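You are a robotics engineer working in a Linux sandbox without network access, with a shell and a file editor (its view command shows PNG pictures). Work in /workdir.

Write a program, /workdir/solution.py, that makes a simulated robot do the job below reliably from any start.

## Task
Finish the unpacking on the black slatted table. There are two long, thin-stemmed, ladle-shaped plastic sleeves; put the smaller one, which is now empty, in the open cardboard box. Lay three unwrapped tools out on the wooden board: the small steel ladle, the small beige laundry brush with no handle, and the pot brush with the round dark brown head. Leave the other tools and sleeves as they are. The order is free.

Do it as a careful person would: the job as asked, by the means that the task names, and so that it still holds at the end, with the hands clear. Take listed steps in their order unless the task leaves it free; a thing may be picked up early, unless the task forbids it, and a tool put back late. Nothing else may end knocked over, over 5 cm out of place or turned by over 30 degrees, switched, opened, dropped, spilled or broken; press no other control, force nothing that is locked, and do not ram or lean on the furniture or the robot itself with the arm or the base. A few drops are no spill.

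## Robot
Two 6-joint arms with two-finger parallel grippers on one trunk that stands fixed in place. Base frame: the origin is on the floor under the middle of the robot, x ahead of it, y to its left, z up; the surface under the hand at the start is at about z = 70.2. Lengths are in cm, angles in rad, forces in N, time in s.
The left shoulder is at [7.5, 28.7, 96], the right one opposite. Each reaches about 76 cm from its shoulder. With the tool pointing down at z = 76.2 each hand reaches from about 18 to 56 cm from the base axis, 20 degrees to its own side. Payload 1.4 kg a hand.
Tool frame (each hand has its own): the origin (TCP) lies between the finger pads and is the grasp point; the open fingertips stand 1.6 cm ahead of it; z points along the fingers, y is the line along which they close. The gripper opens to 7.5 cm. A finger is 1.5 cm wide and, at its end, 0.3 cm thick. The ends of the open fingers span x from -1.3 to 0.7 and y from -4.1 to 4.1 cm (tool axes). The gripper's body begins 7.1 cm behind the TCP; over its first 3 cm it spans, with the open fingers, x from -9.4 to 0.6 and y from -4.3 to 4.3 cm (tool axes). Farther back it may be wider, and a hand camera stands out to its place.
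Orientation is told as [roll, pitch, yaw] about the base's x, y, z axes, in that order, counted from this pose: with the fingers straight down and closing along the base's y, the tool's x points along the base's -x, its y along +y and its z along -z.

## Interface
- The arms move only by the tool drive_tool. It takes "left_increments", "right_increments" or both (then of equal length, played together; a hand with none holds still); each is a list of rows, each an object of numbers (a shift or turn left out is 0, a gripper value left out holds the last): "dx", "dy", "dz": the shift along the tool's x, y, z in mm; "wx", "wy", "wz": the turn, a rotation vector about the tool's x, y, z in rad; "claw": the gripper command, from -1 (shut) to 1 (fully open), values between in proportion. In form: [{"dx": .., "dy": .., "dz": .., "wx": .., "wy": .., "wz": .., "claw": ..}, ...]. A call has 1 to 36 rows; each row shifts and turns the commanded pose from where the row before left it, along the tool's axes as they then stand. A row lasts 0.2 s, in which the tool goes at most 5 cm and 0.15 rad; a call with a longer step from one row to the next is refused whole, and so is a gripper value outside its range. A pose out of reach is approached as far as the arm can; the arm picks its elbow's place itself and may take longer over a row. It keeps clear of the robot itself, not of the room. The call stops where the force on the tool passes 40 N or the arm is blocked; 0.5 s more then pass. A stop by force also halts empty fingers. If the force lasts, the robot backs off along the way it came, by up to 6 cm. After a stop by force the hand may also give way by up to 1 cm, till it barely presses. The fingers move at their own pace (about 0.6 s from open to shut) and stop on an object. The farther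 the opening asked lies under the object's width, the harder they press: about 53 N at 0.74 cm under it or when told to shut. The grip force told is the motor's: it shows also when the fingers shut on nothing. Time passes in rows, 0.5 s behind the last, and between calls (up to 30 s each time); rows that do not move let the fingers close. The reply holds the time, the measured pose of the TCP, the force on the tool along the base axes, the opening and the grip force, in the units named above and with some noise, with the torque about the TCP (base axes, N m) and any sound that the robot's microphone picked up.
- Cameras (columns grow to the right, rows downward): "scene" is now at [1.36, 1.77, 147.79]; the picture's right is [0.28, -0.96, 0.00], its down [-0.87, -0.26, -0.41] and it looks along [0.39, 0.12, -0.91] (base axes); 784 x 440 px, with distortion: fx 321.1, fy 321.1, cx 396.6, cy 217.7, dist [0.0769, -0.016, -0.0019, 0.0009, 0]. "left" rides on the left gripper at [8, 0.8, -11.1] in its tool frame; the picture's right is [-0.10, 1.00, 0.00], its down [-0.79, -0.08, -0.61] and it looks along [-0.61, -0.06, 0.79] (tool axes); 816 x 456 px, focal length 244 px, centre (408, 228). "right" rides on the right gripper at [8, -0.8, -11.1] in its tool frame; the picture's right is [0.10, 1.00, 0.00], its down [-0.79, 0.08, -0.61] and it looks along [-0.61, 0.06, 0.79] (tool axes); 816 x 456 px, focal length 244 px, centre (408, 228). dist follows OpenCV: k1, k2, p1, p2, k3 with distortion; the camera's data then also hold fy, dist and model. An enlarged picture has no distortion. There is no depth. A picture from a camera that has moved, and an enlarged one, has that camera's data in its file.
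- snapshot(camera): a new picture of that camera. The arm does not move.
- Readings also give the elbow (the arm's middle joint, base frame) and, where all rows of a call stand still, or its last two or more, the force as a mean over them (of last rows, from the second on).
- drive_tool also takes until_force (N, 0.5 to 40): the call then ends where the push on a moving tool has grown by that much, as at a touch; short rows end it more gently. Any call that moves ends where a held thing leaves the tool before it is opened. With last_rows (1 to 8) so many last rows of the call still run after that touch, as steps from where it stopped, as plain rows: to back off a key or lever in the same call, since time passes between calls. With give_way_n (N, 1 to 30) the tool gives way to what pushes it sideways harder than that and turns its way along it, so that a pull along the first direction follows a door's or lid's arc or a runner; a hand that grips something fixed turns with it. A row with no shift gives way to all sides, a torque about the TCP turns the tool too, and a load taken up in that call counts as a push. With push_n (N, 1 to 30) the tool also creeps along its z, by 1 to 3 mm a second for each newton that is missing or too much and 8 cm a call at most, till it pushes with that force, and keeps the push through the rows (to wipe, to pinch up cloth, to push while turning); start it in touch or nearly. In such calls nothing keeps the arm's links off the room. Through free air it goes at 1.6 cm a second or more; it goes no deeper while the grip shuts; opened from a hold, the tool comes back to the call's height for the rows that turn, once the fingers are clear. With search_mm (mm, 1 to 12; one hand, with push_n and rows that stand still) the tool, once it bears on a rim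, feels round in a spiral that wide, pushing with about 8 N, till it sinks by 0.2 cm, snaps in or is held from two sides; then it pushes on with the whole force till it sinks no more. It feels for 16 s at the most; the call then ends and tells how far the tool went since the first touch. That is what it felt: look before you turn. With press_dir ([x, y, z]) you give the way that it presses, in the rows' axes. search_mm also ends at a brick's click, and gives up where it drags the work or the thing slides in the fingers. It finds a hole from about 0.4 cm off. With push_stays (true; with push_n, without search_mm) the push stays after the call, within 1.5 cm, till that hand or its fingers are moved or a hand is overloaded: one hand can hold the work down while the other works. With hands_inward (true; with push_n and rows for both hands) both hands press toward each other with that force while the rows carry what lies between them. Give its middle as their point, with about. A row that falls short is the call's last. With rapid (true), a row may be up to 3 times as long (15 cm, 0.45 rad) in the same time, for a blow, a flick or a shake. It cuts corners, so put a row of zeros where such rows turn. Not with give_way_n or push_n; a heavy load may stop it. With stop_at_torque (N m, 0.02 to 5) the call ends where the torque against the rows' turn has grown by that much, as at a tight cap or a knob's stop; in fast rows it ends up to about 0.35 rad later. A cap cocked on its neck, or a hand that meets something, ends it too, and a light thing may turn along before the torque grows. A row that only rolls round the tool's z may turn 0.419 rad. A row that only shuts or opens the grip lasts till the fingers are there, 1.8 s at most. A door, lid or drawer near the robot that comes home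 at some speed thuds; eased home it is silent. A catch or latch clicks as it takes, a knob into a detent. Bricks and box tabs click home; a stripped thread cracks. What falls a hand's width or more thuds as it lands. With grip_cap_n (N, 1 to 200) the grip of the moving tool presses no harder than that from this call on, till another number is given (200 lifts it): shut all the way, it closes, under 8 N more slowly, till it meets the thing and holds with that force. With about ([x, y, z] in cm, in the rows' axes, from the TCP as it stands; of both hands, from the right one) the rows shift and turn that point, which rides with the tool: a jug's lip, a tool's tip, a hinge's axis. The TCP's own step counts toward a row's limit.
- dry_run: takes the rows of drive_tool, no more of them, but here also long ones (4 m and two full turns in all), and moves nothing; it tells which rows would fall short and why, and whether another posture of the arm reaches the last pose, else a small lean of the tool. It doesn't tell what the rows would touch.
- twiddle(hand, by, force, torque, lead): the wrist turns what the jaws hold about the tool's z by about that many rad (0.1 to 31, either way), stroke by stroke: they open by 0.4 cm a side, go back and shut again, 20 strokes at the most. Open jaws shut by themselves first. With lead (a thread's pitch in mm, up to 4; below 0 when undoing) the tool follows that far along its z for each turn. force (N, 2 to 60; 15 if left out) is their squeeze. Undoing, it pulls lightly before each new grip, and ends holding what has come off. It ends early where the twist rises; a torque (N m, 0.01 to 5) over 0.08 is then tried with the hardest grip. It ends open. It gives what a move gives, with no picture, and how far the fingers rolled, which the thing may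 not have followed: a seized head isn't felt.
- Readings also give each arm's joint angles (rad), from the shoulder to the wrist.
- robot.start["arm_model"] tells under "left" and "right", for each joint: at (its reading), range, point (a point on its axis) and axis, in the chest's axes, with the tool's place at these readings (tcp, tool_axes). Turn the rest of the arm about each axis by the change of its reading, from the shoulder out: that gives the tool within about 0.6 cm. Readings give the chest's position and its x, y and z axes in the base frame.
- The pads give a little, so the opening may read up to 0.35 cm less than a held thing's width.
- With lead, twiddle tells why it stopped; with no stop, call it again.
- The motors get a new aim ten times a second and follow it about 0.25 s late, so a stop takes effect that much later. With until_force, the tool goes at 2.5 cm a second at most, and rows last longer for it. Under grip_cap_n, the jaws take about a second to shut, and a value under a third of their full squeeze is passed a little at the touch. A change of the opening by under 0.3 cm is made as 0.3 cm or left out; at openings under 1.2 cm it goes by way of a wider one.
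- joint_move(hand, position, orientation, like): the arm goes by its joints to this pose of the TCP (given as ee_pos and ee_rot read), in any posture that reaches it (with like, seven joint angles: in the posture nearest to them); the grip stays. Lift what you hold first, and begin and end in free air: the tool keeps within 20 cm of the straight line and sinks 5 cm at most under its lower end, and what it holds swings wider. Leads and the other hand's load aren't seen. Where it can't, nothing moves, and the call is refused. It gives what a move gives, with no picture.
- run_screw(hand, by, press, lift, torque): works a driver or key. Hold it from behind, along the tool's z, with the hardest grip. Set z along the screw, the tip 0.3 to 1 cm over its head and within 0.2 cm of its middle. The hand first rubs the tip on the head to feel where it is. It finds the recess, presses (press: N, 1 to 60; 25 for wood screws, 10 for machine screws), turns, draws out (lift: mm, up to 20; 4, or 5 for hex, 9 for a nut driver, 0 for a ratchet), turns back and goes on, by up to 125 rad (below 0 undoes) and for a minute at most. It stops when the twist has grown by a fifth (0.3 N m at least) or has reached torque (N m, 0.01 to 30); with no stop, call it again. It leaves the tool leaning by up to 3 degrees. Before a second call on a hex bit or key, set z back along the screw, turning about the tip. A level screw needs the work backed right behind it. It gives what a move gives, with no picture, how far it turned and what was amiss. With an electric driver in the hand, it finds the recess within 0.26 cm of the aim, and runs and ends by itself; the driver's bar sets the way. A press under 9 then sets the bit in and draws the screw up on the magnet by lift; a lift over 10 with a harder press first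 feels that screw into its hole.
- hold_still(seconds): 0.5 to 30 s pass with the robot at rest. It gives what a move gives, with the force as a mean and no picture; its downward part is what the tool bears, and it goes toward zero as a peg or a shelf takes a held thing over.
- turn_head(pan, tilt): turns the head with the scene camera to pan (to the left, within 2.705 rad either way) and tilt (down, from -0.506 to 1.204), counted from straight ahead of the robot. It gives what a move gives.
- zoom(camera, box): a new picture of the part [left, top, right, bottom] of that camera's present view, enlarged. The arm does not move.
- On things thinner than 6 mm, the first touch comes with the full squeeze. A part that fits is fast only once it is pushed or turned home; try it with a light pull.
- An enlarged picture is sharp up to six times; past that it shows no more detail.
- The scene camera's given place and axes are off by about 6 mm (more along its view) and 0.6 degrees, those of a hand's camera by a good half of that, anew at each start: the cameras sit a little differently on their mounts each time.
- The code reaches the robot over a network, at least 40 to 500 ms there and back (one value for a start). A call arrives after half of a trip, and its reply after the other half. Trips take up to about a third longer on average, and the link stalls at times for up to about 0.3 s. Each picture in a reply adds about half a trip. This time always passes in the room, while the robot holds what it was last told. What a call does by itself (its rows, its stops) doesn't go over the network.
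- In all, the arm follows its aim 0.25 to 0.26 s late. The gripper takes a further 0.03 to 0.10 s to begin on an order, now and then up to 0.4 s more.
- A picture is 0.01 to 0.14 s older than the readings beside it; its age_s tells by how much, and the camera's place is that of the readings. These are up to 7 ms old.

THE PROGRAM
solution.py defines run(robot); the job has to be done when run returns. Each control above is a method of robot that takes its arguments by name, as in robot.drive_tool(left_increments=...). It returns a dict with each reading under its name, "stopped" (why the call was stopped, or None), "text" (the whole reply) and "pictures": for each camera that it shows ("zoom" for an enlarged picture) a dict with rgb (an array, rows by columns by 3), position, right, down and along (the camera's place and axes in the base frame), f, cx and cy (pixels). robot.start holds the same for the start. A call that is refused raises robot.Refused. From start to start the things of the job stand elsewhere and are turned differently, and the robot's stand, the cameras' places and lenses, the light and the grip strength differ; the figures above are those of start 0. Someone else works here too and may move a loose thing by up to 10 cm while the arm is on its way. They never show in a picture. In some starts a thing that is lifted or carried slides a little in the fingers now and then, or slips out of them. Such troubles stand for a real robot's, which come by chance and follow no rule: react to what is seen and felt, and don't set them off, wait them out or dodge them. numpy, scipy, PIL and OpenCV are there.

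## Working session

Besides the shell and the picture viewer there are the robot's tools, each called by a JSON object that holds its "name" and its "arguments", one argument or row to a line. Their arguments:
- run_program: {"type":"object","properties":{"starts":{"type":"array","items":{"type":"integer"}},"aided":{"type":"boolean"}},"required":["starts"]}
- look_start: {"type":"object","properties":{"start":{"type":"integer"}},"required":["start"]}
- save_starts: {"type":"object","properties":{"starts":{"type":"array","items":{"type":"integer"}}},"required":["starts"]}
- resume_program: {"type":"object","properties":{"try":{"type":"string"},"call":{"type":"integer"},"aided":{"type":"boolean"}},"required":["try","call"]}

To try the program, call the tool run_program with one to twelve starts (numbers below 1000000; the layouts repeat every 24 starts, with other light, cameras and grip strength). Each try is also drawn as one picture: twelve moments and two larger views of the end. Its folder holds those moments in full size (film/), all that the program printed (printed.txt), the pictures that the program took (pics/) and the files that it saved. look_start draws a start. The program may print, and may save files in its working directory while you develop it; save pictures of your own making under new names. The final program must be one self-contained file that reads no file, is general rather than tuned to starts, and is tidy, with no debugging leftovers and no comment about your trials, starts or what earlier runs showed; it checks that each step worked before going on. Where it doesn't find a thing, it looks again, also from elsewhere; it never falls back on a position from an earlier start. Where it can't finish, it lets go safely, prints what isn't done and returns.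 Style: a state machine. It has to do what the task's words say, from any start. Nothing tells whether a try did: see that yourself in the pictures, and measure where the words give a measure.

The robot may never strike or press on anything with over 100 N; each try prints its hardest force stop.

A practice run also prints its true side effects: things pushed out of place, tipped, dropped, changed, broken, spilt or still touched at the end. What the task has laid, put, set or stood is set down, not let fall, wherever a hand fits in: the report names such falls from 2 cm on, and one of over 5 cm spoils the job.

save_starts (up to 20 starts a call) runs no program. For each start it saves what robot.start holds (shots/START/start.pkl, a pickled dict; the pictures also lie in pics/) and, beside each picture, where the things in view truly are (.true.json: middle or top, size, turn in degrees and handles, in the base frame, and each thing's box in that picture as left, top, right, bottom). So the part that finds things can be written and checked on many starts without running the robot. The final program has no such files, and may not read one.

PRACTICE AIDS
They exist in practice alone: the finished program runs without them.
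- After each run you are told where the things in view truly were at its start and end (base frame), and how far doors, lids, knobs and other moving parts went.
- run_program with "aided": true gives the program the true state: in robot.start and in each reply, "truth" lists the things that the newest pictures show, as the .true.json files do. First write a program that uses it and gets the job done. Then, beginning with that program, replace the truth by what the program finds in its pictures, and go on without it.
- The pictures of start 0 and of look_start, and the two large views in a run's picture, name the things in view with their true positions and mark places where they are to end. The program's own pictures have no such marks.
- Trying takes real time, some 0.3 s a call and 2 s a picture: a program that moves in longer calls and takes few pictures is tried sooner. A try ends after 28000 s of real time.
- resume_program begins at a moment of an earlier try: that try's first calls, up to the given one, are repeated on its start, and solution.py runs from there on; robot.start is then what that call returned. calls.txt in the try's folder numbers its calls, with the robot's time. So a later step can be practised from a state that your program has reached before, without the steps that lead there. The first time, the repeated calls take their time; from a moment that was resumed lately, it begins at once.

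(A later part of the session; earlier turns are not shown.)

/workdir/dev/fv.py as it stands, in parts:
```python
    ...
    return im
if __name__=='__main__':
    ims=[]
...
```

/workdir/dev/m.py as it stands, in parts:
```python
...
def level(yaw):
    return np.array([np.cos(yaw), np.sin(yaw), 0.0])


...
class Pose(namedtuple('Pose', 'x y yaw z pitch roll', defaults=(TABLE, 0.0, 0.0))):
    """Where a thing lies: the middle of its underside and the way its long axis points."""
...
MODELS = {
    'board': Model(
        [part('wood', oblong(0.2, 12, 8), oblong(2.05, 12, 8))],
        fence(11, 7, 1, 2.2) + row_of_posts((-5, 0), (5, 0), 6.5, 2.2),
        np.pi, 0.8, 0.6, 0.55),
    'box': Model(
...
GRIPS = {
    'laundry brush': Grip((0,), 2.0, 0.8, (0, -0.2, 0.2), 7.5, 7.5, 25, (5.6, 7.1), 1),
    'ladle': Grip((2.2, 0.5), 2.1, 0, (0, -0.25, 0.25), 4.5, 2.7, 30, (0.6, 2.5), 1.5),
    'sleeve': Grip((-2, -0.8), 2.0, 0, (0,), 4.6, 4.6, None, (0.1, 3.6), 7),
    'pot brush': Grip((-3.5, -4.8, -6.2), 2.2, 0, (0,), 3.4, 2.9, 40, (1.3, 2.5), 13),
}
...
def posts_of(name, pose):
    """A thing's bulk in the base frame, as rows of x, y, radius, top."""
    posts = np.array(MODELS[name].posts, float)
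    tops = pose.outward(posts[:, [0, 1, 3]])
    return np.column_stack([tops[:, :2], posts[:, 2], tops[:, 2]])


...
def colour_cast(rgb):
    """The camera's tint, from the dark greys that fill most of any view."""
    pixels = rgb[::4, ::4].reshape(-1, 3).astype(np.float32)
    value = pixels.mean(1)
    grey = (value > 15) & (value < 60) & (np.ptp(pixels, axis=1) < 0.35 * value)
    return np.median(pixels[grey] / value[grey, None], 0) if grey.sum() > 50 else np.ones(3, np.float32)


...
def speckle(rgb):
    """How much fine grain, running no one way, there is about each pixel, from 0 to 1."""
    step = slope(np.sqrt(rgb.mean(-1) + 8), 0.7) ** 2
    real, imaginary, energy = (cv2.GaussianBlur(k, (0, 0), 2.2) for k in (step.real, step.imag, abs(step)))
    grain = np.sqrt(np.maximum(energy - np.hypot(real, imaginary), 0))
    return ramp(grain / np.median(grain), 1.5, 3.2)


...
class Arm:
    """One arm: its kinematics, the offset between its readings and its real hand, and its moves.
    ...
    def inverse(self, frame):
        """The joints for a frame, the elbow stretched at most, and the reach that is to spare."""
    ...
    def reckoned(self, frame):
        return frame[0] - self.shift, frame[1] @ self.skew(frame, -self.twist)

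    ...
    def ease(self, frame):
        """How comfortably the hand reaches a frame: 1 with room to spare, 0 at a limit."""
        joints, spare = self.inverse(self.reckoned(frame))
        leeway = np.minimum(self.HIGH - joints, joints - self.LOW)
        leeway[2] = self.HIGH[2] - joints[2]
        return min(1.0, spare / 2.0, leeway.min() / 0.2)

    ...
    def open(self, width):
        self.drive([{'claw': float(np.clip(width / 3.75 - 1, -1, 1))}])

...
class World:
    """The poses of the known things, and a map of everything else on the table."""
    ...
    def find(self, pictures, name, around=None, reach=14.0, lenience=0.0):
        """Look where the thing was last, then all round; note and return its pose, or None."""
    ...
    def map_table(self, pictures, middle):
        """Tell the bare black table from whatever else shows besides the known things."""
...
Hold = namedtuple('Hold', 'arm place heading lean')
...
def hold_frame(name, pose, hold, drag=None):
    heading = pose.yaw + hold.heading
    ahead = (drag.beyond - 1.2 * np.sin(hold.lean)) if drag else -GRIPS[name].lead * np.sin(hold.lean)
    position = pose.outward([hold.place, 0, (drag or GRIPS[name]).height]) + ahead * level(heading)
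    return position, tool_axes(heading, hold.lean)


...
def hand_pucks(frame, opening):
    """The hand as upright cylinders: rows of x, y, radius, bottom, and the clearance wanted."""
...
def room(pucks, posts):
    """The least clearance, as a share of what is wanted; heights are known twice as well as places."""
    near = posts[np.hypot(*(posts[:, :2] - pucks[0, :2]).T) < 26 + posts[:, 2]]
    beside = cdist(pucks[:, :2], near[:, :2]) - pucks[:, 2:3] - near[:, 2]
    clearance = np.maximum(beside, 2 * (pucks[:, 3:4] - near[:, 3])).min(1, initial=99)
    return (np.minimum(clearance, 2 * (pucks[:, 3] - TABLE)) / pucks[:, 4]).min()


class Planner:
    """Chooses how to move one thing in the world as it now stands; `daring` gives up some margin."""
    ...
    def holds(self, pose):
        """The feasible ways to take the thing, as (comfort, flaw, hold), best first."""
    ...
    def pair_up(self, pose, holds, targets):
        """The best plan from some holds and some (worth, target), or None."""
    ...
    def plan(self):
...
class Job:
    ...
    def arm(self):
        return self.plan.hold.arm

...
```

```bash
cd /workdir && cat dev/m5.py
```

```text
# ------------------------------------------------------------------ the state machine

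class Job:
    """Each state is a method that does one step, checks it and returns the next state."""

    ORDER = ('laundry brush', 'ladle', 'sleeve', 'pot brush')
    TRIES = 8          # moves begun for any one thing
    TROUBLES = 25      # interruptions in all
    SCOUTS = 4         # searches for any one thing

    def __init__(self, robot):
        self.robot = robot
        self.arms = [Arm(robot, 'left'), Arm(robot, 'right')]
        self.head = Head(robot)
        self.world = World()
        self.tries, self.scouted = Counter(), Counter()
        self.misses = Counter()    # how often the fingers have closed above each thing
        self.pinch = 0.19          # the finger gap that just holds the sleeve
        self.troubles = 0
        self.plan = None
        self.seen = None    # the pose of the thing that is being taken, as the hand sees it
        self.load = None    # while a thing is held: (name, its pose as taken, the hand's frame then)
        self.swing = 0.0    # how far it has swung down in the fingers since
        self.balks = 0      # how often it would not go down where it was brought
        self.middle = None

    def run(self):
        state = self.begin
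        while state:
            try:
                state = state()
            except (Interrupted, self.robot.Refused) as trouble:
                print('Interrupted in %s: %s' % (state.__name__, trouble))
                self.troubles += 1
                if self.troubles > self.TROUBLES + 3:
                    state = self.report
                else:
                    state = self.recover if self.troubles < self.TROUBLES else self.finish

    @property
    def arm(self):
        return self.plan.hold.arm

    def travel(self, arm, frame):
        arm.follow(route(self.world, arm, frame, self.load))

    def park(self, but=None):
        """Swing the arms out of the way and out of the head's sight."""
        for arm in self.arms:
            swing = arm.side * max(1.2, arm.side * self.head.pan + 0.85)
            home = arm.forward(arm.stance(swing))
            if arm is not but and np.linalg.norm(arm.aim[0] - home[0]) > 1:
                self.travel(arm, arm.real(home))
                if arm.adrift:
                    arm.stand(swing)

    # -- getting to know the place

    def begin(self):
        for arm in self.arms:
            if arm.read[0][2] < 96:
                arm.stand(arm.nearest(arm.read)[0])
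        return self.orient

    def orient(self):
        """Turn the head until the board and the box are found, then face the work."""
        poses = self.world.poses
        for pan in (0.0, -0.7, 0.7, -1.4, 1.4):
            self.head.face(pan)
            self.park()
            view = [self.head.corrected(self.head.raw_overview())]
            for name, (distance, reach) in product(('board', 'box'), ((55, 55), (85, 35))):
                if name not in poses:
                    self.world.find(view, name, Pose(*distance * level(pan)[:2], 0), reach)
            if 'board' in poses and 'box' in poses:
                self.head.face(np.arctan2(*(poses['board'].at + poses['box'].at)[1::-1]))
                self.middle = Pose(*52 * level(self.head.pan)[:2], 0)
                return self.calibrate
        return self.finish

    def calibrate(self):
        """Show the board or the box to each hand and both to the head, and bring the views to agree."""
        poses, shots = self.world.poses, []
        for arm in self.arms:
            to_board, to_box = (np.linalg.norm(poses[name].at - arm.shoulder) for name in ('board', 'box'))
            name = 'board' if to_board < to_box + 12 else 'box'
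            pose, size = poses[name], BOARD if name == 'board' else BOX
            offset = (pose.at - arm.shoulder)[:2]
            heading, distance = np.arctan2(*offset[::-1]), np.linalg.norm(offset)
            if distance > 75:
                continue
            depth = abs(level(heading - pose.yaw)[:2]) @ size[:2]
            lean = 0.7 * ramp(distance, 45, 70)
            above = pose.at + (size[2] + 12) * UP - (depth - 7) * level(heading)
            arm.open(5.0)
            self.travel(arm, (above, tool_axes(heading, lean)))
            picture = arm.raw_picture()
            arm.mount = -midway_of_fingers(picture, arm.read, arm.opening)
            shots.append((arm, name, picture, arm.read, refine([picture], name, refine([picture], name, pose)[1])[1]))
            self.park()
        before = dict(poses)
        self.head.raw_overview()
        for name in ('board', 'box'):
            picture = self.head.raw_close_up(poses[name].at + 4 * UP)
            seen = self.world.find([self.head.corrected(p) for p in (self.head.wide, picture)], name)
            if not seen or seen.distance(before[name]) > 2:
                raise Interrupted('the %s has moved' % name)
            shots.append((self.head, name, picture, None, seen))
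        poses.update(calibrate(self.head, self.arms, {name: poses[name] for name in ('board', 'box')}, shots))
        return self.survey

    def survey(self):
        """With the arms out of the way, find everything anew."""
        self.park()
        pictures = self.head.pictures()
        for name in MODELS:
            lenience = 0.05 if self.scouted[name] else 0.0
            if not self.world.find(pictures, name, self.middle, 55, lenience) and name in GRIPS:
                self.world.poses.pop(name, None)
        self.world.map_table(pictures, self.middle)
        return self.choose

    def scout(self):
        """Look for what the head can't see with the hand cameras, from all round."""
        missing = [name for name in self.ORDER if name not in self.world.poses]
        self.scouted.update(missing)
        for arm in sorted(self.arms, key=lambda arm: -arm.side * self.head.pan):
            arm.open(7.5)
            for swing, tucked in product((1.2, 0.4, -0.3, -0.9), (False, True)):
                self.travel(arm, arm.forward(arm.stance(arm.side * swing, tucked)))
                picture, below = arm.picture(), Pose(*arm.frame[0][:2], 0)
                if [name for name in missing if self.world.find([picture], name, below, 30)]:
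                    return self.choose
            self.park()
        return self.survey

    # -- deciding

    def choose(self):
        todo = [name for name in self.ORDER if not self.world.in_place(name)]
        if 'laundry brush' in todo and self.may_try('laundry brush') and self.world.poses['laundry brush'].roll:
            return self.tip_over
        if any(self.adopt_plan(name, daring) for daring in (0.0, 0.3) for name in todo):
            return self.approach
        lost = any(name not in self.world.poses and self.scouted[name] < self.SCOUTS for name in todo)
        return self.scout if lost else self.finish

    def may_try(self, name):
        return name in self.world.poses and self.tries[name] < self.TRIES

    def adopt_plan(self, name, daring=0.0):
        ready = self.may_try(name) and not self.world.poses[name].roll
        plan = ready and Planner(self.world, self.arms, name, daring).plan()
        if plan:
            self.plan = plan
            self.tries[name] += 1
        return plan

    def replan(self):
        """Find a place for what the hand holds: its goal if that can be reached, else bare table."""
        name, pose, _ = self.load
        self.tries[name] += 1
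        if self.tries[name] > self.TRIES + 2:
            return self.finish
        holds = [(1, 0, self.plan.hold)]
        planners = (Planner(self.world, self.arms, name, daring) for daring in (0.0, 0.3))
        plans = (not self.swing and planner.pair_up(pose, holds, planner.targets) or planner.relay(pose, holds)
                 for planner in planners)
        self.plan = next(filter(None, plans), self.plan._replace(target=pose))
        return self.carry

    # -- moving one thing

    def pick_frame(self, height=0.0):
        plan = self.plan
        return moved(hold_frame(plan.name, self.seen, plan.hold, plan.drag), height * UP)

    def put_frame(self, height=0.0):
        _, pose, frame = self.load
        return moved(ride(frame, pose, self.plan.target), height * UP)

    def approach(self):
        self.seen = self.world.poses[self.plan.name]
        self.park(but=self.arm)
        self.arm.open(7.5)
        self.travel(self.arm, self.pick_frame(6.0))
        return self.align

    def look_closely(self):
        """Find the thing in the hand's picture; the brushes are bulky enough to show their height too."""
        name, picture = self.plan.name, self.arm.picture()
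        resting = self.world.poses[name]
        may_be_raised = name in self.world.fallen and not self.misses[name] and not self.world.lies_free(name)
        height_is_known = not may_be_raised and (name in self.world.laid or self.plan.hold.lean < 0.3)
        play = 0.04 if name == 'pot brush' and height_is_known else 0.8
        seen = name in GUISES and fit_in_space(picture, name, self.seen, play)
        if not seen:
            seen = resting = self.world.find([picture], name, lenience=0.12)
            if seen and name == 'laundry brush' and not seen.roll:    # too round from here to tell its turn
                seen = seen._replace(yaw=self.seen.yaw)
                seen = fit_in_space(picture, name, seen, play) or seen
            elif seen and name == 'pot brush':
                seen = fit_in_space(picture, name, seen, play)
        if not seen:
            raise Interrupted('the hand does not see the %s' % name)
        self.seen = seen
        self.world.poses[name] = seen._replace(z=resting.z, pitch=resting.pitch)

    def align(self):
        """Come down over the thing in steps, looking at it from the hand each time."""
        name, planned = self.plan.name, self.seen
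        camera_height = (self.pick_frame()[1] @ CAMERA)[2]
        lowest = 3.4 if name in GUISES else max(3.4, 7 - camera_height)
        for step, height in enumerate((6.0, lowest, lowest, lowest)):
            expected = self.seen
            self.arm.settle(self.pick_frame(height), tries=3 if step else 1)
            self.look_closely()
            found = self.world.poses[name]
            if found.roll:
                return self.tip_over
            if found.distance(planned) > 4 or abs(wrap(found.yaw - planned.yaw)) > 0.4 or found.z != planned.z:
                return self.approach if self.adopt_plan(name) else self.survey
            if self.arm.ease(self.pick_frame()) < -0.25 and self.adopt_plan(name):
                return self.approach
            if step and self.seen.distance(expected) < 0.6:
                break
        self.arm.settle(self.pick_frame(3.4))
        return self.drag if self.plan.drag else self.grasp

    def grasp(self):
        name, arm, grip = self.plan.name, self.arm, GRIPS[self.plan.name]
        propped = self.world.poses[name].pitch
        goal = self.pick_frame(0.0 if propped else -0.4 * min(self.misses[name], 2))
        arm.open(grip.opening)
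        arm.settle(goal, tries=5, within=0.25)
        off = arm.frame[0] - goal[0]
        if off[2] > 1.1:
            raise Interrupted('the fingers did not get down round the %s' % name)
        if off[2] < -0.5 and propped:
            raise Interrupted('the fingers went down to what lies under the %s' % name)
        arm.relax()
        self.close_fingers()
        self.square_up()
        sideways = goal[1][:, 1]
        taken = self.seen._replace(z=self.world.poses[name].z)
        self.load = name, taken, moved(goal, off - (off @ sideways) * sideways)
        arm.top_pace = LADEN_PACE
        return self.try_lift if name == 'sleeve' else self.carry

    def close_fingers(self):
        name, arm, grip = self.plan.name, self.arm, GRIPS[self.plan.name]
        if grip.force:
            arm.shut(grip.force)
        else:
            self.world.expect_crumpled_sleeve()
            arm.pinch(self.pinch)
        empty = arm.opening < grip.widths[0] or arm.squeeze < 0.45
        self.misses[name] += empty
        if empty and not grip.force:
            self.pinch = max(0.16, self.pinch - 0.015)
        if empty or arm.opening > grip.widths[1]:
            raise Interrupted('the fingers closed to %.1f cm on the %s' % (arm.opening, name))

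    def try_lift(self):
        """Lift a little, to feel that the sleeve comes along freely."""
        self.arm.nudge(5 * UP)
        held_back = self.arm.frame[0][2] - self.load[2][0][2] < 2.0
        return self.retake if held_back and self.may_try('sleeve') else self.carry

    def square_up(self):
        """Note that the closing fingers have turned the thing square to them."""
        hold, gripped = squared(self.plan.hold), [self.plan.hold.place, 0, 0]
        turned = self.seen._replace(yaw=self.seen.yaw + self.plan.hold.heading - hold.heading)
        x, y, _ = turned.at + self.seen.outward(gripped) - turned.outward(gripped)
        self.seen, self.plan = turned._replace(x=x, y=y), self.plan._replace(hold=hold)

    def drag(self):
        """Press lightly on the brush or hook it, and draw it over the table."""
        (_, name, hold, target, drag), arm = self.plan, self.arm
        start, end = self.pick_frame(), list(drag_frames(name, self.seen, target, hold, drag))[-1]
        arm.open(drag.opening)
        if drag.beyond:
            arm.settle(start, tries=4, within=0.25)
            arm.relax()
        else:
            arm.press_on(start)
        shift = (end[0] - start[0]) * [1, 1, 0]
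        arm.nudge(shift * (1 + 1.0 / np.linalg.norm(shift)), start[1] @ turn_between(start[1], end[1]))
        arm.nudge(5 * UP - 0.7 * shift / np.linalg.norm(shift))
        self.world.poses[name] = target
        return self.survey

    def tip_over(self):
        """Push the laundry brush flat where it has landed on its edge."""
        name = 'laundry brush'
        self.tries[name] += 1
        stroke = Planner(self.world, self.arms, name, 0.3).stroke(self.world.poses[name])
        if not stroke:
            return self.choose
        _, arm, start, end = stroke
        self.park(but=arm)
        arm.open(STROKE_OPENING)
        self.travel(arm, moved(start, 3 * UP))
        arm.settle(start)
        arm.nudge(end[0] - start[0])
        arm.nudge(4 * UP)
        return self.survey

    def holding(self):
        low, high = GRIPS[self.load[0]].widths
        return self.arm.squeeze > 0.25 and 0.7 * low < self.arm.opening < high + 0.5

    def retake(self):
        """Put back what resists being lifted and close the fingers on it anew, the sleeve more lightly."""
        self.tries[self.plan.name] += 1
        if self.plan.name == 'sleeve':
            self.pinch += 0.02
        self.arm.settle(self.pick_frame(), tries=2, within=0.3)
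        self.load, self.arm.top_pace = None, FREE_PACE
        return self.grasp

    def carry(self):
        name = self.plan.name
        hover = self.put_frame(18.0 if name == 'pot brush' or self.plan.target.z == BOX_FLOOR else 5.0)
        self.travel(self.arm, hover)
        if not self.holding():
            raise Interrupted('the %s is no longer in the hand' % name)
        if self.swing:
            return self.lay_down
        if name == 'pot brush' and self.has_swung() or self.destination_moved():
            return self.replan
        return self.set_down

    def has_swung(self):
        """Look whether the pot brush hangs head down in the fingers; if so, note how it is held now."""
        (name, pose, taken), now, hold = self.load, self.arm.frame, self.plan.hold
        picture = reposed(self.arm.picture(), now[0], taken[1] @ now[1].T, taken[0] - now[0])
        self.swing, place = swing_of_pot_brush(picture, pose, hold.place)
        self.load = name, pose, moved(taken, (place - hold.place) * pose.axes[:, 0])
        self.plan = self.plan._replace(hold=hold._replace(place=place))
        return self.swing > 0

    def destination_moved(self):
        """Look whether the board or box under the target is still where it was."""
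        if self.plan.target.z not in (BOX_FLOOR, BOARD_TOP):
            return False
        picture = self.head.corrected(self.head.raw_overview())
        self.arm.blot_out(picture)
        return self.world.has_moved([picture], 'box' if self.plan.name == 'sleeve' else 'board')

    def lay_down(self):
        """Stand the hanging brush on its head, then draw the handle back and down till it lies flat."""
        arm, target, (position, axes) = self.arm, self.plan.target, self.put_frame()
        rim, across = target.outward([7.6, 0, 0.9]), level(target.yaw - np.pi / 2)
        righting = np.clip(self.swing - 1.2, 0, 0.6)
        frames = [(rim + turn(share * (righting - self.swing) * across) @ (position - rim) - 0.7 * share * UP,
                   turn(share * righting * across) @ axes) for share in np.linspace(1, 0, 16)]
        self.travel(arm, moved(frames[0], 3 * UP))
        arm.follow([arm.nearest(arm.reckoned(frame)) for frame in frames], FINE_PACE)
        self.swing = 0.0
        return self.set_down

    def set_down(self):
        name, arm = self.plan.name, self.arm
        if self.plan.target.z == BOX_FLOOR:
            above = arm.frame[0][2] - self.put_frame()[0][2]
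            arm.settle(self.put_frame(np.clip(above, 2.0, 15.0)), tries=1, within=0.5)
        arm.settle(self.put_frame(2.0), tries=2, within=0.3)
        arm.settle(self.put_frame(0.6 if name == 'sleeve' else -0.3), tries=4, within=0.3)
        arm.relax()
        if self.destination_moved():
            return self.replan
        if arm.frame[0][2] > self.put_frame()[0][2] + (2.5 if name == 'sleeve' else 1.7):
            self.balks += 1
            self.world.balked.append(self.plan.target)
            raise Interrupted('the %s does not come down to its place' % name)
        self.let_go()
        self.world.poses[name] = self.plan.target
        self.world.laid.add(name)
        self.world.fallen.discard(name)
        return self.look_in_box if self.plan.target.z == BOX_FLOOR else self.survey

    def look_in_box(self):
        """See from above that the sleeve stayed behind, since the box's wall may hide it from the head."""
        self.arm.follow(self.arm.line(self.arm.aim, 16 * UP))
        self.world.boxed = shows_in_box([self.arm.picture()], self.world.poses['box'])
        return self.survey

    def let_go(self):
        self.load, self.swing, self.balks, self.arm.top_pace = None, 0.0, 0, FREE_PACE
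        self.arm.open(max(GRIPS[self.plan.name].release, self.arm.opening))
        self.arm.nudge(4 * UP)

    # -- trouble and the end

    def recover(self):
        for arm in self.arms:
            if arm.cramped:
                arm.nudge(1.5 * level(0))
        if self.middle is None:
            return self.begin
        if self.world.table is None:
            self.park()
            return self.calibrate
        if self.load:
            self.arm.note(self.robot.hold_still(seconds=1.0))
            if self.holding():
                return self.go_on
            self.world.fallen |= {self.plan.name} & set(TOOLS)
        elif self.plan:
            self.world.flops[self.plan.name, self.plan.hold] += 1
        if self.plan:
            self.let_go()
        return self.survey

    def go_on(self):
        """Carry on after a stop with the thing still in the hand; more slowly if it met with force."""
        name, arm = self.plan.name, self.arm
        jammed, arm.jammed = arm.jammed, False
        if jammed:
            arm.top_pace = max(CREEP_PACE, arm.top_pace / 5)
        barely_lifted = np.linalg.norm(arm.frame[0] - self.load[2][0]) < 6
        if barely_lifted and self.tries[name] < self.TRIES and (jammed or name != 'sleeve'):
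            return self.retake
        if self.balks > 1:
            self.put_back()
            return self.survey
        if name == 'sleeve' and not self.balks and np.hypot(*(arm.frame[0] - self.put_frame()[0])[:2]) < 5:
            return self.set_down
        arm.nudge(2 * UP)
        return self.replan

    def put_back(self):
        self.plan = self.plan._replace(target=self.load[1])
        self.travel(self.arm, self.put_frame(0.3))
        self.let_go()

    def finish(self):
        """Put back what is still held and take the hands away."""
        if self.load:
            self.put_back()
        self.park()
        return self.report

    def report(self):
        ready = 'board' in self.world.poses and 'box' in self.world.poses
        left = [name for name in self.ORDER if not (ready and self.world.in_place(name))]
        print('Not done: %s.' % ', '.join(left) if left else 'Done: the sleeve is in the box, the tools on the board.')


def run(robot):
    Job(robot).run()
```

```bash
cd /workdir && ls runs/067_start121 runs/067_start121/pics | head -100; cat runs/067_start121/printed.txt; cat runs/067_start121/log.txt | head -150
```

```text
runs/067_start121:
calls.txt
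film
film.png
pics
printed.txt
solution.py

runs/067_start121/pics:
000_left.json
000_left.png
000_right.json
000_right.png
000_scene.json
000_scene.png
005_scene.json
005_scene.png
009_scene.json
009_scene.png
015_right.json
015_right.png
018_scene.json
018_scene.png
019_zoom.json
019_zoom.png
020_zoom.json
020_zoom.png
021_scene.json
021_scene.png
022_zoom.json
022_zoom.png
023_zoom.json
023_zoom.png
024_zoom.json
024_zoom.png
025_zoom.json
025_zoom.png
031_right.json
031_right.png
034_right.json
034_right.png
056_scene.json
056_scene.png
057_zoom.json
057_zoom.png
058_zoom.json
058_zoom.png
059_zoom.json
059_zoom.png
060_zoom.json
060_zoom.png
065_right.json
065_right.png
068_right.json
068_right.png
083_scene.json
083_scene.png
084_zoom.json
084_zoom.png
085_zoom.json
085_zoom.png
086_zoom.json
086_zoom.png
087_zoom.json
087_zoom.png
092_right.json
092_right.png
095_right.json
095_right.png
104_scene.json
104_scene.png
109_scene.json
109_scene.png
113_right.json
113_right.png
115_scene.json
115_scene.png
116_zoom.json
116_zoom.png
117_zoom.json
117_zoom.png
118_zoom.json
118_zoom.png
119_zoom.json
119_zoom.png
123_right.json
123_right.png
125_right.json
125_right.png
130_right.json
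130_right.png
133_right.json
133_right.png
144_right.json
144_right.png
161_scene.json
161_scene.png
162_zoom.json
162_zoom.png
163_zoom.json
Interrupted in survey: stopped in row 35 (right hand): the arm was blocked; the commanded pose is now the measured one
Not done: ladle.cat: runs/067_start121/log.txt: No such file or directory
```

```bash
cd /workdir && cut -c1-220 runs/067_start121/calls.txt | awk 'NR>140' | head -150; ls runs/067_start121/pics | grep png | tail -50 | tr '\n' ' '
```

```text
141 388.4 s zoom
142 400.2 s drive_tool
143 407.0 s drive_tool
144 407.8 s drive_tool
145 407.8 s snapshot
146 409.9 s drive_tool
147 410.0 s snapshot
148 411.4 s drive_tool
149 412.1 s drive_tool
150 412.9 s drive_tool
151 413.6 s drive_tool
152 415.2 s drive_tool
153 416.0 s drive_tool
154 417.6 s drive_tool
155 425.5 s drive_tool
156 427.8 s drive_tool
157 427.9 s snapshot
158 430.5 s drive_tool
159 431.8 s drive_tool
160 432.8 s drive_tool
161 433.8 s drive_tool
162 435.1 s drive_tool
163 436.7 s drive_tool
164 436.7 s snapshot
165 438.8 s drive_tool
166 440.8 s drive_tool
167 448.7 s drive_tool
168 449.6 s drive_tool
169 449.7 s snapshot
170 449.8 s zoom
171 450.0 s zoom
172 450.1 s zoom
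173 450.2 s zoom
174 461.1 s drive_tool
175 468.7 s drive_tool
176 469.6 s drive_tool
177 469.7 s snapshot
178 471.5 s drive_tool
179 471.6 s snapshot
180 473.1 s drive_tool
181 474.0 s drive_tool
182 475.0 s drive_tool
183 475.0 s snapshot
184 476.4 s drive_tool
185 477.2 s drive_tool
186 478.2 s drive_tool
187 480.3 s drive_tool
188 481.9 s drive_tool
189 482.9 s drive_tool
190 484.6 s drive_tool
191 492.5 s drive_tool
192 495.2 s drive_tool
193 495.3 s snapshot
194 495.5 s snapshot
195 502.0 s drive_tool
196 503.8 s drive_tool
197 505.5 s drive_tool
198 506.5 s drive_tool
199 507.3 s drive_tool
200 508.0 s drive_tool
201 509.8 s drive_tool
202 509.9 s snapshot
203 511.6 s drive_tool
204 513.6 s drive_tool
205 521.7 s drive_tool
206 522.4 s drive_tool
207 524.0 s drive_tool
208 526.6 s drive_tool
209 526.7 s snapshot
210 526.8 s zoom
211 526.9 s zoom
212 527.0 s zoom
213 527.2 s zoom
058_zoom.png 059_zoom.png 060_zoom.png 065_right.png 068_right.png 083_scene.png 084_zoom.png 085_zoom.png 086_zoom.png 087_zoom.png 092_right.png 095_right.png 104_scene.png 109_scene.png 113_right.png 115_scene.png 116_zoom.png 117_zoom.png 118_zoom.png 119_zoom.png 123_right.png 125_right.png 130_right.png 133_right.png 144_right.png 161_scene.png 162_zoom.png 163_zoom.png 164_zoom.png 165_zoom.png 169_right.png 172_right.png 182_scene.png 189_scene.png 194_scene.png 195_zoom.png 196_zoom.png 197_zoom.png 198_zoom.png 202_right.png 204_right.png 209_right.png 219_right.png 220_scene.png 228_scene.png 235_scene.png 236_zoom.png 237_zoom.png 238_zoom.png 239_zoom.png 
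```

View /workdir/runs/067_start121/film.png

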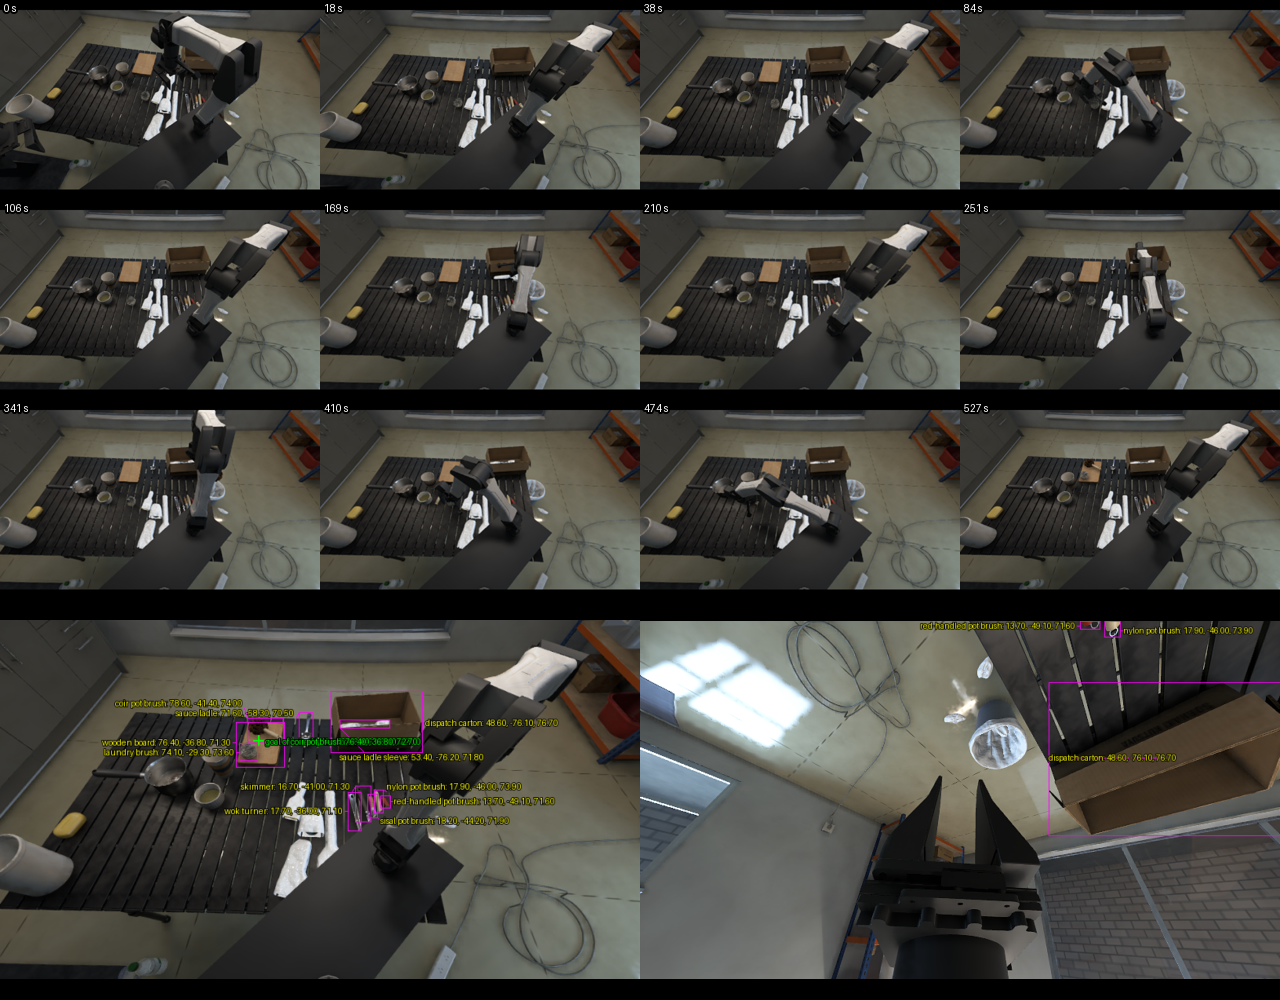

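```bash
cd /workdir/dev && cat t36.py; cat mk.sh; cat tail.py | head -80; ls; cat ../runs/067_start121/pics/235_scene.json | head -40
```

```text
import sys,glob,json,pickle,cv2,numpy as np,m
from m import *
d,first=sys.argv[1],int(sys.argv[2]); name=sys.argv[3]
ps=[]
for k in range(first,first+5):
    f=glob.glob('/workdir/runs/%s/pics/%03d_*.png'%(d,k))[0]
    p={k:np.array(v) if isinstance(v,list) else v for k,v in json.load(open(f[:-3]+'json')).items()}
    p['rgb']=cv2.imread(f)[:,:,::-1].copy(); p['clear']=np.full(p['rgb'].shape[:2],255,np.uint8); p['grain']=speckle(p['rgb']); p['sway']=.005
    p['cast']=ps[0]['cast'] if ps else colour_cast(p['rgb']); ps.append(p)
class R: start=pickle.load(open('../shots/0/start.pkl','rb'))
arms=[Arm(R,'left'),Arm(R,'right')]
w=World(); mid=Pose(52,-3,0)
for n in MODELS: print(n,np.round(w.find(ps,n,mid,55) or 0,2))
w.map_table(ps,mid)
pl=Planner(w,arms,name); pose=w.poses[name]
for c,f,h in pl.holds(pose)[:8]:
    p=pl.pair_up(pose,[(c,f,h)],pl.targets)
    print('%.2f %.2f'%(c,f),h.arm.hand,np.round(h[1:],2),p and round(p.merit,2))
im=np.uint8(255*(np.clip(w.table.rgb,0,255)/255)**.7); im=cv2.resize(im,None,fx=4,fy=4)
for x,y,*_ in w.clutter: cv2.circle(im,tuple(np.round((np.array([x,y])-w.table.low)/.1).astype(int).tolist()),2,(255,0,0),-1)
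cv2.imwrite('/workdir/pics/a.png',np.ascontiguousarray(im.transpose(1,0,2)[::-1,::-1,::-1][250:1020,100:1100]))
cd /workdir/dev; cat m1.py m2.py m3.py m4.py m5.py > m.py
if [ "$1" = final ]; then cp m.py ../solution.py; else cat m.py tail.py > ../solution.py; fi


# ---- dev logging
import pickle as _pk, time as _tm
_N={'board':'wooden board','box':'dispatch carton','sleeve':'sauce ladle sleeve','ladle':'sauce ladle','laundry brush':'laundry brush','pot brush':'coir pot brush','cup':'paper cup'}
class _Spy:
    def __init__(s,r): s._r=r; s.start=r.start; s.Refused=r.Refused; s.truth={}; s.t=0; s.calls=0; s.t0=_tm.time(); s.see(r.start)
    def see(s,r):
        s.t=r.get('time',s.t)
        for t in r.get('truth') or []:
            if t['name']=='laundry brush' and any(u['name']=='laundry brush sleeve' and np.hypot(*np.subtract(u['centre'],t['centre'])[:2])<2.5 for u in r['truth']): continue
            if t['name'] in('flat brush','shoe brush'): continue
            o=s.truth.get(t['name'])
            if o and 'sleeve' not in t['name'] and t['name'] not in('sauce ladle','laundry brush','coir pot brush') and np.linalg.norm(np.subtract(o['centre'],t['centre']))>.25: _log('SHIFT',t['name'],_f(np.subtract(t['centre'],o['centre'])),r.get('right_ee_pos'),r.get('left_ee_pos'))
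            s.truth[t['name']]=t
        return r
    def __getattr__(s,k):
        def f(**kw):
            if s.t>1100 or _tm.time()-s.t0>3600: raise RuntimeError('watchdog')
            s.calls+=1; r=s.see(getattr(s._r,k)(**kw))
            if 'out of reach' in r.get('text',''): _log('TEXT',[l for l in r['text'].split('\n') if 'out of reach' in l][0][:300])
            h=next((h for h in('left','right') if h+'_increments' in kw or kw.get('hand')==h),None)
            if h:
                a=next(a for a in _J[0].arms if a.hand==h); _C.append((s.calls,k,kw,{x:y for x,y in r.items() if x not in('pictures','truth')},a.aim))
                if r.get('stopped') or 'out of reach' in r.get('text',''): _log('STOP',h,'pos',_f(r[h+'_ee_pos']),'F',_f(r[h+'_force']),'q',_f(r[h+'_joint angles'],2),'aim',_f(a.aim[0]),_f(a.inverse(a.aim)[0],2),'open',r[h+'_opening'])
            return r
        return f
_L=[];_P=[];_C=[];_J=[None];_S=[None];_pics={}
def _log(*a): _L.append('%3d %5.1f '%(_S[0].calls,_S[0].t)+' '.join(str(x) for x in a))
def _f(v,d=1): return '['+' '.join('%.*f'%(d,x) for x in v)+']'
def _terr(name,pose):
    t=_S[0].truth.get(_N[name])
    if not t or not pose: return ''
    c=np.array(t['centre'][:2]); y=np.radians(t.get('yaw',0))
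    if name=='sleeve':
        k=np.array(t['corners']); a=(k[0]+k[1])/2; b=(k[2]+k[3])/2; c=((a+b)/2)[:2]; y=np.arctan2(*(a-b)[1::-1])
    if name=='pot brush' and t['tilt']>10: c=c+.47*level(y)[:2]
    return 'err '+_f([*(pose.at[:2]-c),np.degrees(wrap(pose.yaw-y,MODELS[name].period))])
def _keep(p):
    k=id(p['rgb'])
    if k not in _pics: _pics[k]=(p['rgb'],len(_pics),cv2.imencode('.jpg',p['rgb'],[1,95])[1],cv2.imencode('.png',p['clear'])[1])
    return {**{a:b for a,b in p.items() if a not in('rgb','clear','grain')},'id':_pics[k][1]}
def _patch():
    f0=World.find; b0=World.best_of; sc=[]
    def best_of(s,*a): r=b0(s,*a); sc.append(round(r[0],2)); return r
    def find(s,pictures,name,*a,**k):
        sc.clear(); last=s.poses.get(name); ps=dict(s.poses); r=f0(s,pictures,name,*a,**k)
        _P.append(dict(pics=[_keep(p) for p in pictures],name=name,last=last and tuple(last),found=r and tuple(r),truth=dict(_S[0].truth),poses={n:tuple(p) for n,p in ps.items()}))
        _log('  find#%d'%(len(_P)-1),'hand' if pictures[0]['position'][2]<135 else 'head',name,sc,r and _f([r.x,r.y,np.degrees(r.yaw),r.z]),_terr(name,r)); return r
    World.find=find; World.best_of=best_of
    s0=Arm.settle
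    def settle(s,goal,*a,**k):
        s0(s,goal,*a,**k); p,R=s.frame; _log('    settle',_f(goal[0]),'off tool-xy/z',_f([(p-goal[0])@np.cross(goal[1][:,1],UP),(p-goal[0])@goal[1][:,1],(p-goal[0])[2]],2),'rot',_f(np.degrees(turn_between(goal[1],R))),'lag',_f(s.read[0]-s.aim[0]))
    Arm.settle=settle
    m0=World.has_moved
    def hm(s,pictures,name):
        sc.clear(); last=s.poses[name]; st=map_around(pictures,name,last,4,.15).match(name,last,[last.yaw],.9,blur=1.5)[0][0]; r=m0(s,pictures,name); n=s.poses[name]
        _P.append(dict(pics=[_keep(p) for p in pictures],name=name,last=tuple(last),found=tuple(n),truth=dict(_S[0].truth),poses={}))
        _log('  moved#%d'%(len(_P)-1),name,'stays %.2f'%st,sc,'MOVED' if r else '',_terr(name,n)); return r
    World.has_moved=hm
    w0=swing_of_pot_brush
    def sw(p,pose,place):
        r=w0(p,pose,place); _P.append(dict(pics=[_keep(p)],name='swing',last=tuple(pose),found=r,place=place,truth=dict(_S[0].truth))); t=_S[0].truth.get(_N['pot brush']) or {}
        _log('  swing#%d'%(len(_P)-1),_f([np.degrees(r[0]),r[1]]),'true tilt',t.get('tilt')); return r
    globals()['swing_of_pot_brush']=sw
    g0=fit_in_space
    def fis(p,n,f,pl): g=g0(p,n,f,pl); _P.append(dict(pics=[_keep(p)],name=n,last=tuple(f),found=g and tuple(g),truth=dict(_S[0].truth),poses={})); _log('  fit#%d'%(len(_P)-1),g and _f([g.x,g.y,np.degrees(g.yaw),g.z,np.degrees(g.pitch)]),_terr(n,g)); return g
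    globals()['fit_in_space']=fis
    h0=Arm.shut
    def shut(s,f): h0(s,f); _log('    shut',s.opening)
    Arm.shut=shut
    p0=Arm.pinch
    def pinch(s,f): p0(s,f); _log('    shut pinch',s.opening,s.squeeze)
    Arm.pinch=pinch
    for n in 'begin orient calibrate survey scout choose replan approach align grasp try_lift drag tip_over retake carry lay_down set_down look_in_box recover go_on finish'.split():
        def mk(n,g):
            def st(s):
                t=_tm.process_time(); _log(n.upper()); r=g(s)
                if n in('choose','replan','align') and s.plan and r.__name__ in('approach','carry'):
                    p=s.plan; _log('  plan',p.name,('hook%.1f'%p.drag.beyond if p.drag.beyond else 'drag') if p.drag else '',p.hold.arm.hand,'merit %.2f place %.1f head %.0f lean %.0f'%(p.merit,p.hold.place,np.degrees(p.hold.heading),np.degrees(p.hold.lean)),'->',_f([p.target.x,p.target.y,np.degrees(wrap(p.target.yaw)),p.target.z]),'cpu %.1f'%(_tm.process_time()-t))
bak41_m1.py
bak41_m2.py
bak41_m3.py
bak41_m4.py
bak41_m5.py
bak48_m1.py
bak48_m2.py
bak48_m3.py
bak48_m4.py
bak48_m5.py
bak53_m1.py
bak53_m2.py
bak53_m3.py
bak53_m4.py
bak53_m5.py
bak57_m1.py
bak57_m2.py
bak57_m3.py
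bak57_m4.py
bak57_m5.py
bak66_m1.py
bak66_m2.py
bak66_m3.py
bak66_m4.py
bak66_m5.py
bak67_m1.py
bak67_m2.py
bak67_m3.py
bak67_m4.py
bak67_m5.py
base.py
br.sh
cv.py
drags.py
e1.py
e10.py
e11.py
e12.py
e13.py
e14.py
e15.py
e16.py
e17.py
e18.py
e19.py
e2.py
e20.py
e21.py
e22.py
e3.py
e4.py
e5.py
e6.py
e7.py
e8.py
e9.py
ed.py
ends.py
exp1.py
exp10.py
exp2.py
exp3.py
exp4.py
exp5.py
exp6.py
exp7.py
exp8.py
exp9.py
final67.py
fitb.py
fv.py
kin.py
lg.sh
m.py
m1.py
m2.py
m3.py
m4.py
m5.py
mk.sh
o1.txt
o2.txt
pa.py
pb.py
pc.py
probe_head.py
sh.py
t1.py
t10.py
t11.py
t12.py
t13.py
t14.py
t15.py
t16.py
t17.py
t18.py
t19.py
t2.py
t20.py
t21.py
t22.py
t23.py
t24.py
t25.py
t26.py
t27.py
t28.py
t29.py
t3.py
t30.py
t31.py
t32.py
t33.py
t34.py
t35.py
t36.py
t4.py
t5.py
t6.py
t7.py
t8.py
t9.py
tail.py
tp.py
tpall.sh
tq.py
tv.py
util.py
vision.py
{"position": [0.78, -4.91, 148.79], "right": [-0.6739, -0.7388, 0.0], "down": [-0.6214, 0.5669, -0.5408], "along": [0.3995, -0.3645, -0.8412], "f": 306.2, "cx": 396.6, "cy": 217.7, "fy": 306.3, "dist": [0.0769, -0.016, -0.0019, 0.0009, 0], "model": "radial", "age_s": 0.045}
```

View /workdir/runs/067_start121/pics/237_zoom.png

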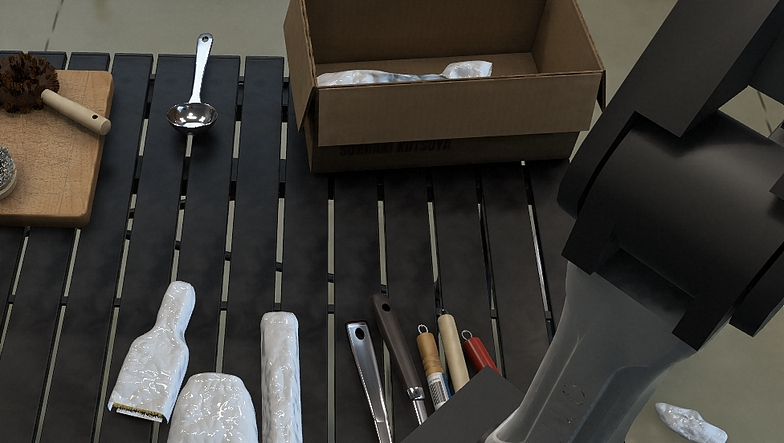

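```bash
cd /workdir/dev && cat > t37.py <<'EOF'
import sys,glob,json,pickle,cv2,numpy as np,m
from m import *
def load(d,first,n=5):
    ps=[]
    for k in range(first,first+n):
        f=glob.glob('/workdir/runs/%s/pics/%03d_*.png'%(d,k))[0]
        p={k:np.array(v) if isinstance(v,list) else v for k,v in json.load(open(f[:-3]+'json')).items()}
        p['rgb']=cv2.imread(f)[:,:,::-1].copy(); p['clear']=np.full(p['rgb'].shape[:2],255,np.uint8); p['grain']=speckle(p['rgb']); p['sway']=.005
        p['cast']=ps[0]['cast'] if ps else colour_cast(p['rgb']); ps.append(p)
    return ps
class R: start=pickle.load(open('../shots/0/start.pkl','rb'))
arms=[Arm(R,'left'),Arm(R,'right')]
def world(d,first):
    ps=load(d,first); a=ps[0]['along']; pan=np.arctan2(a[1],a[0])
    w=World(); mid=Pose(*52*level(pan)[:2],0)
    for n in MODELS: print(n,np.round(w.find(ps,n,mid,55) or 0,2))
    w.map_table(ps,mid); return w
if __name__=='__main__':
    d,first=sys.argv[1],int(sys.argv[2]); name=sys.argv[3]
    w=world(d,first); pose=w.poses[name]
    for daring in (0,.3):
        pl=Planner(w,arms,name,daring)
        print('daring',daring,len(pl.targets))
        for c,f,h in pl.holds(pose)[:8]:
            p=pl.pair_up(pose,[(c,f,h)],pl.targets)
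            print('%.2f %.2f'%(c,f),h.arm.hand,np.round(h[1:],2),p and round(p.merit,2))
        print(pl.plan())
    a=arms[1]
    for place in GRIPS[name].places:
      for skew in (0,-.25,.25):
        for lean in np.radians([41,46,50,54,58,62]):
            h=Hold(a,place,np.pi+skew,lean); fr=hold_frame(name,pose,h)
            print(place,skew,round(np.degrees(lean)),'ease %.2f room %.2f own %.2f spare %.1f'%(a.ease(fr),room(hand_pucks(fr,4.5),pl.posts),room(hand_pucks(fr,0)[-2:],posts_of(name,pose)),a.inverse(a.reckoned(fr))[1]))
EOF
python3 t37.py 067_start121 235 ladle; python3 t37.py 067_start121 21 ladle | head -30; grep -l "" ../runs/*start1/printed.txt ../runs/*start25/printed.txt ../runs/*start49/printed.txt ../runs/*start73/printed.txt ../runs/*start97/printed.txt | xargs tail -n 2
```

```text
board [ 75.59 -37.45   2.36  70.2    0.     0.  ]
box [ 48.56 -77.02   0.91  70.2    0.     0.  ]
cup [ 73.01 -18.25   0.    70.2    0.     0.  ]
sleeve [ 48.56 -77.02   0.91  70.8    0.     0.  ]
ladle [ 70.64 -58.73   2.34  70.2    0.     0.  ]
laundry brush [ 73.62 -30.2   -0.47  72.4    0.     0.  ]
pot brush [ 78.08 -42.14   0.21  72.4    0.     0.  ]
daring 0 80
None
daring 0.3 80
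0.38 0.56 right [2.2  3.39 0.87] -0.17
Plan(merit=np.float64(-0.17307086338604422), name='ladle', hold=Hold(arm=<m.Arm object at 0x7fefcb0f1310>, place=2.2, heading=3.391592653589793, lean=np.float64(0.8726646259971648)), target=Pose(x=np.float64(73.66957673016782), y=np.float64(-35.0949346312821), yaw=np.float64(3.089044520419351), z=72.4, pitch=0.0, roll=0.0), drag=None)
2.2 0 41 ease -1.79 room 2.29 own 0.96 spare -3.6
2.2 0 46 ease -0.99 room 1.50 own 1.03 spare -2.0
2.2 0 50 ease -0.39 room 0.87 own 0.87 spare -0.8
2.2 0 54 ease 0.15 room 0.23 own 0.23 spare 0.3
2.2 0 58 ease 0.64 room -0.40 own -0.40 spare 1.3
2.2 0 62 ease 1.00 room -1.03 own -1.03 spare 2.1
2.2 -0.25 41 ease -2.56 room 1.76 own 1.05 spare -5.1
2.2 -0.25 46 ease -1.85 room 1.50 own 1.13 spare -3.7
2.2 -0.25 50 ease -1.32 room 0.87 own 0.87 spare -2.6
2.2 -0.25 54 ease -0.84 room 0.23 own 0.23 spare -1.7
2.2 -0.25 58 ease -0.39 room -0.40 own -0.40 spare -0.8
2.2 -0.25 62 ease -0.00 room -1.03 own -1.03 spare -0.0
2.2 0.25 41 ease -1.40 room 1.95 own 1.05 spare -2.8
2.2 0.25 46 ease -0.55 room 1.50 own 1.13 spare -1.1
2.2 0.25 50 ease 0.08 room 0.87 own 0.87 spare 0.2
2.2 0.25 54 ease 0.66 room 0.23 own 0.23 spare 1.3
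2.2 0.25 58 ease 1.00 room -0.40 own -0.40 spare 2.3
2.2 0.25 62 ease 1.00 room -1.03 own -1.03 spare 3.2
0.5 0 41 ease -2.56 room 2.29 own 0.39 spare -5.1
0.5 0 46 ease -1.75 room 1.50 own 0.46 spare -3.5
0.5 0 50 ease -1.15 room 0.87 own 0.50 spare -2.3
0.5 0 54 ease -0.60 room 0.23 own 0.23 spare -1.2
0.5 0 58 ease -0.11 room -0.40 own -0.40 spare -0.2
0.5 0 62 ease 0.31 room -1.03 own -1.03 spare 0.6
0.5 -0.25 41 ease -3.31 room 1.58 own 0.55 spare -6.6
0.5 -0.25 46 ease -2.59 room 1.50 own 0.62 spare -5.2
0.5 -0.25 50 ease -2.06 room 0.87 own 0.66 spare -4.1
0.5 -0.25 54 ease -1.57 room 0.23 own 0.23 spare -3.1
0.5 -0.25 58 ease -1.12 room -0.40 own -0.40 spare -2.2
0.5 -0.25 62 ease -0.72 room -1.03 own -1.03 spare -1.4
0.5 0.25 41 ease -2.18 room 1.86 own 0.55 spare -4.4
0.5 0.25 46 ease -1.32 room 1.50 own 0.62 spare -2.6
0.5 0.25 50 ease -0.69 room 0.87 own 0.66 spare -1.4
0.5 0.25 54 ease -0.12 room 0.23 own 0.23 spare -0.2
0.5 0.25 58 ease 0.40 room -0.40 own -0.40 spare 0.8
0.5 0.25 62 ease 0.84 room -1.03 own -1.03 spare 1.7
board [ 75.44 -37.45   2.36  70.2    0.     0.  ]
box [ 48.71 -77.25   0.91  70.2    0.     0.  ]
cup [ 73.01 -18.25   0.    70.2    0.     0.  ]
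sleeve [ 45.11 -41.55   2.43  70.2    0.     0.  ]
ladle [ 70.64 -58.63   2.34  70.2    0.     0.  ]
laundry brush [ 48.01 -21.6    2.75  70.2    0.     0.  ]
pot brush 0
daring 0 68
0.10 0.56 right [2.2  3.39 0.87] -0.45
Plan(merit=np.float64(-0.4547798872733918), name='ladle', hold=Hold(arm=<m.Arm object at 0x7f17678f1310>, place=2.2, heading=3.391592653589793, lean=np.float64(0.8726646259971648)), target=Pose(x=np.float64(74.06867994850805), y=np.float64(-36.88770302036523), yaw=np.float64(2.770894194474855), z=72.4, pitch=0.0, roll=0.0), drag=None)
daring 0.3 68
0.40 0.56 right [2.2  3.39 0.87] -0.15
Plan(merit=np.float64(-0.15477988727339181), name='ladle', hold=Hold(arm=<m.Arm object at 0x7f17678f1310>, place=2.2, heading=3.391592653589793, lean=np.float64(0.8726646259971648)), target=Pose(x=np.float64(74.06867994850805), y=np.float64(-36.88770302036523), yaw=np.float64(2.770894194474855), z=72.4, pitch=0.0, roll=0.0), drag=None)
2.2 0 41 ease -1.78 room 0.81 own 0.96 spare -3.6
2.2 0 46 ease -0.97 room 0.75 own 1.03 spare -1.9
2.2 0 50 ease -0.38 room 0.72 own 0.87 spare -0.8
2.2 0 54 ease 0.16 room 0.23 own 0.23 spare 0.3
2.2 0 58 ease 0.65 room -0.40 own -0.40 spare 1.3
2.2 0 62 ease 1.00 room -1.03 own -1.03 spare 2.1
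2.2 -0.25 41 ease -2.54 room 1.66 own 1.05 spare -5.1
2.2 -0.25 46 ease -1.84 room 1.50 own 1.13 spare -3.7
2.2 -0.25 50 ease -1.31 room 0.87 own 0.87 spare -2.6
2.2 -0.25 54 ease -0.82 room 0.23 own 0.23 spare -1.6
2.2 -0.25 58 ease -0.38 room -0.40 own -0.40 spare -0.8
2.2 -0.25 62 ease 0.01 room -1.03 own -1.03 spare 0.0
2.2 0.25 41 ease -1.38 room 0.68 own 1.05 spare -2.8
2.2 0.25 46 ease -0.53 room 0.61 own 1.13 spare -1.1
2.2 0.25 50 ease 0.10 room 0.58 own 0.87 spare 0.2
2.2 0.25 54 ease 0.67 room 0.23 own 0.23 spare 1.3
2.2 0.25 58 ease 1.00 room -0.40 own -0.40 spare 2.4
==> ../runs/009_start1/printed.txt <==
Refused: it found no way there; nothing moved

==> ../runs/041_start1/printed.txt <==
Not done: laundry brush, ladle, sleeve, pot brush.

==> ../runs/052_start1/printed.txt <==
                                         ^^^^^^^^^^^^^^^^^^^^^^^^^^^^^^
RuntimeError: watchdog

==> ../runs/055_start25/printed.txt <==
Interrupted in grasp: the fingers closed to 0.0 cm on the pot brush
Not done: laundry brush, ladle, pot brush.

==> ../runs/056_start25/printed.txt <==
Done: the sleeve is in the box, the tools on the board.

==> ../runs/055_start49/printed.txt <==
Interrupted in carry: stopped in row 11 (right hand): the held thing left the tool; the commanded pose is now the measured one
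Not done: ladle.

==> ../runs/056_start49/printed.txt <==
Not done: laundry brush.

==> ../runs/055_start73/printed.txt <==
Interrupted in set_down: the sleeve does not come down to its place
Not done: laundry brush, ladle.

==> ../runs/056_start73/printed.txt <==
Interrupted in align: the hand does not see the pot brush
Done: the sleeve is in the box, the tools on the board.

==> ../runs/055_start97/printed.txt <==
Interrupted in align: the hand does not see the ladle
Not done: ladle.

==> ../runs/056_start97/printed.txt <==
Done: the sleeve is in the box, the tools on the board.
```

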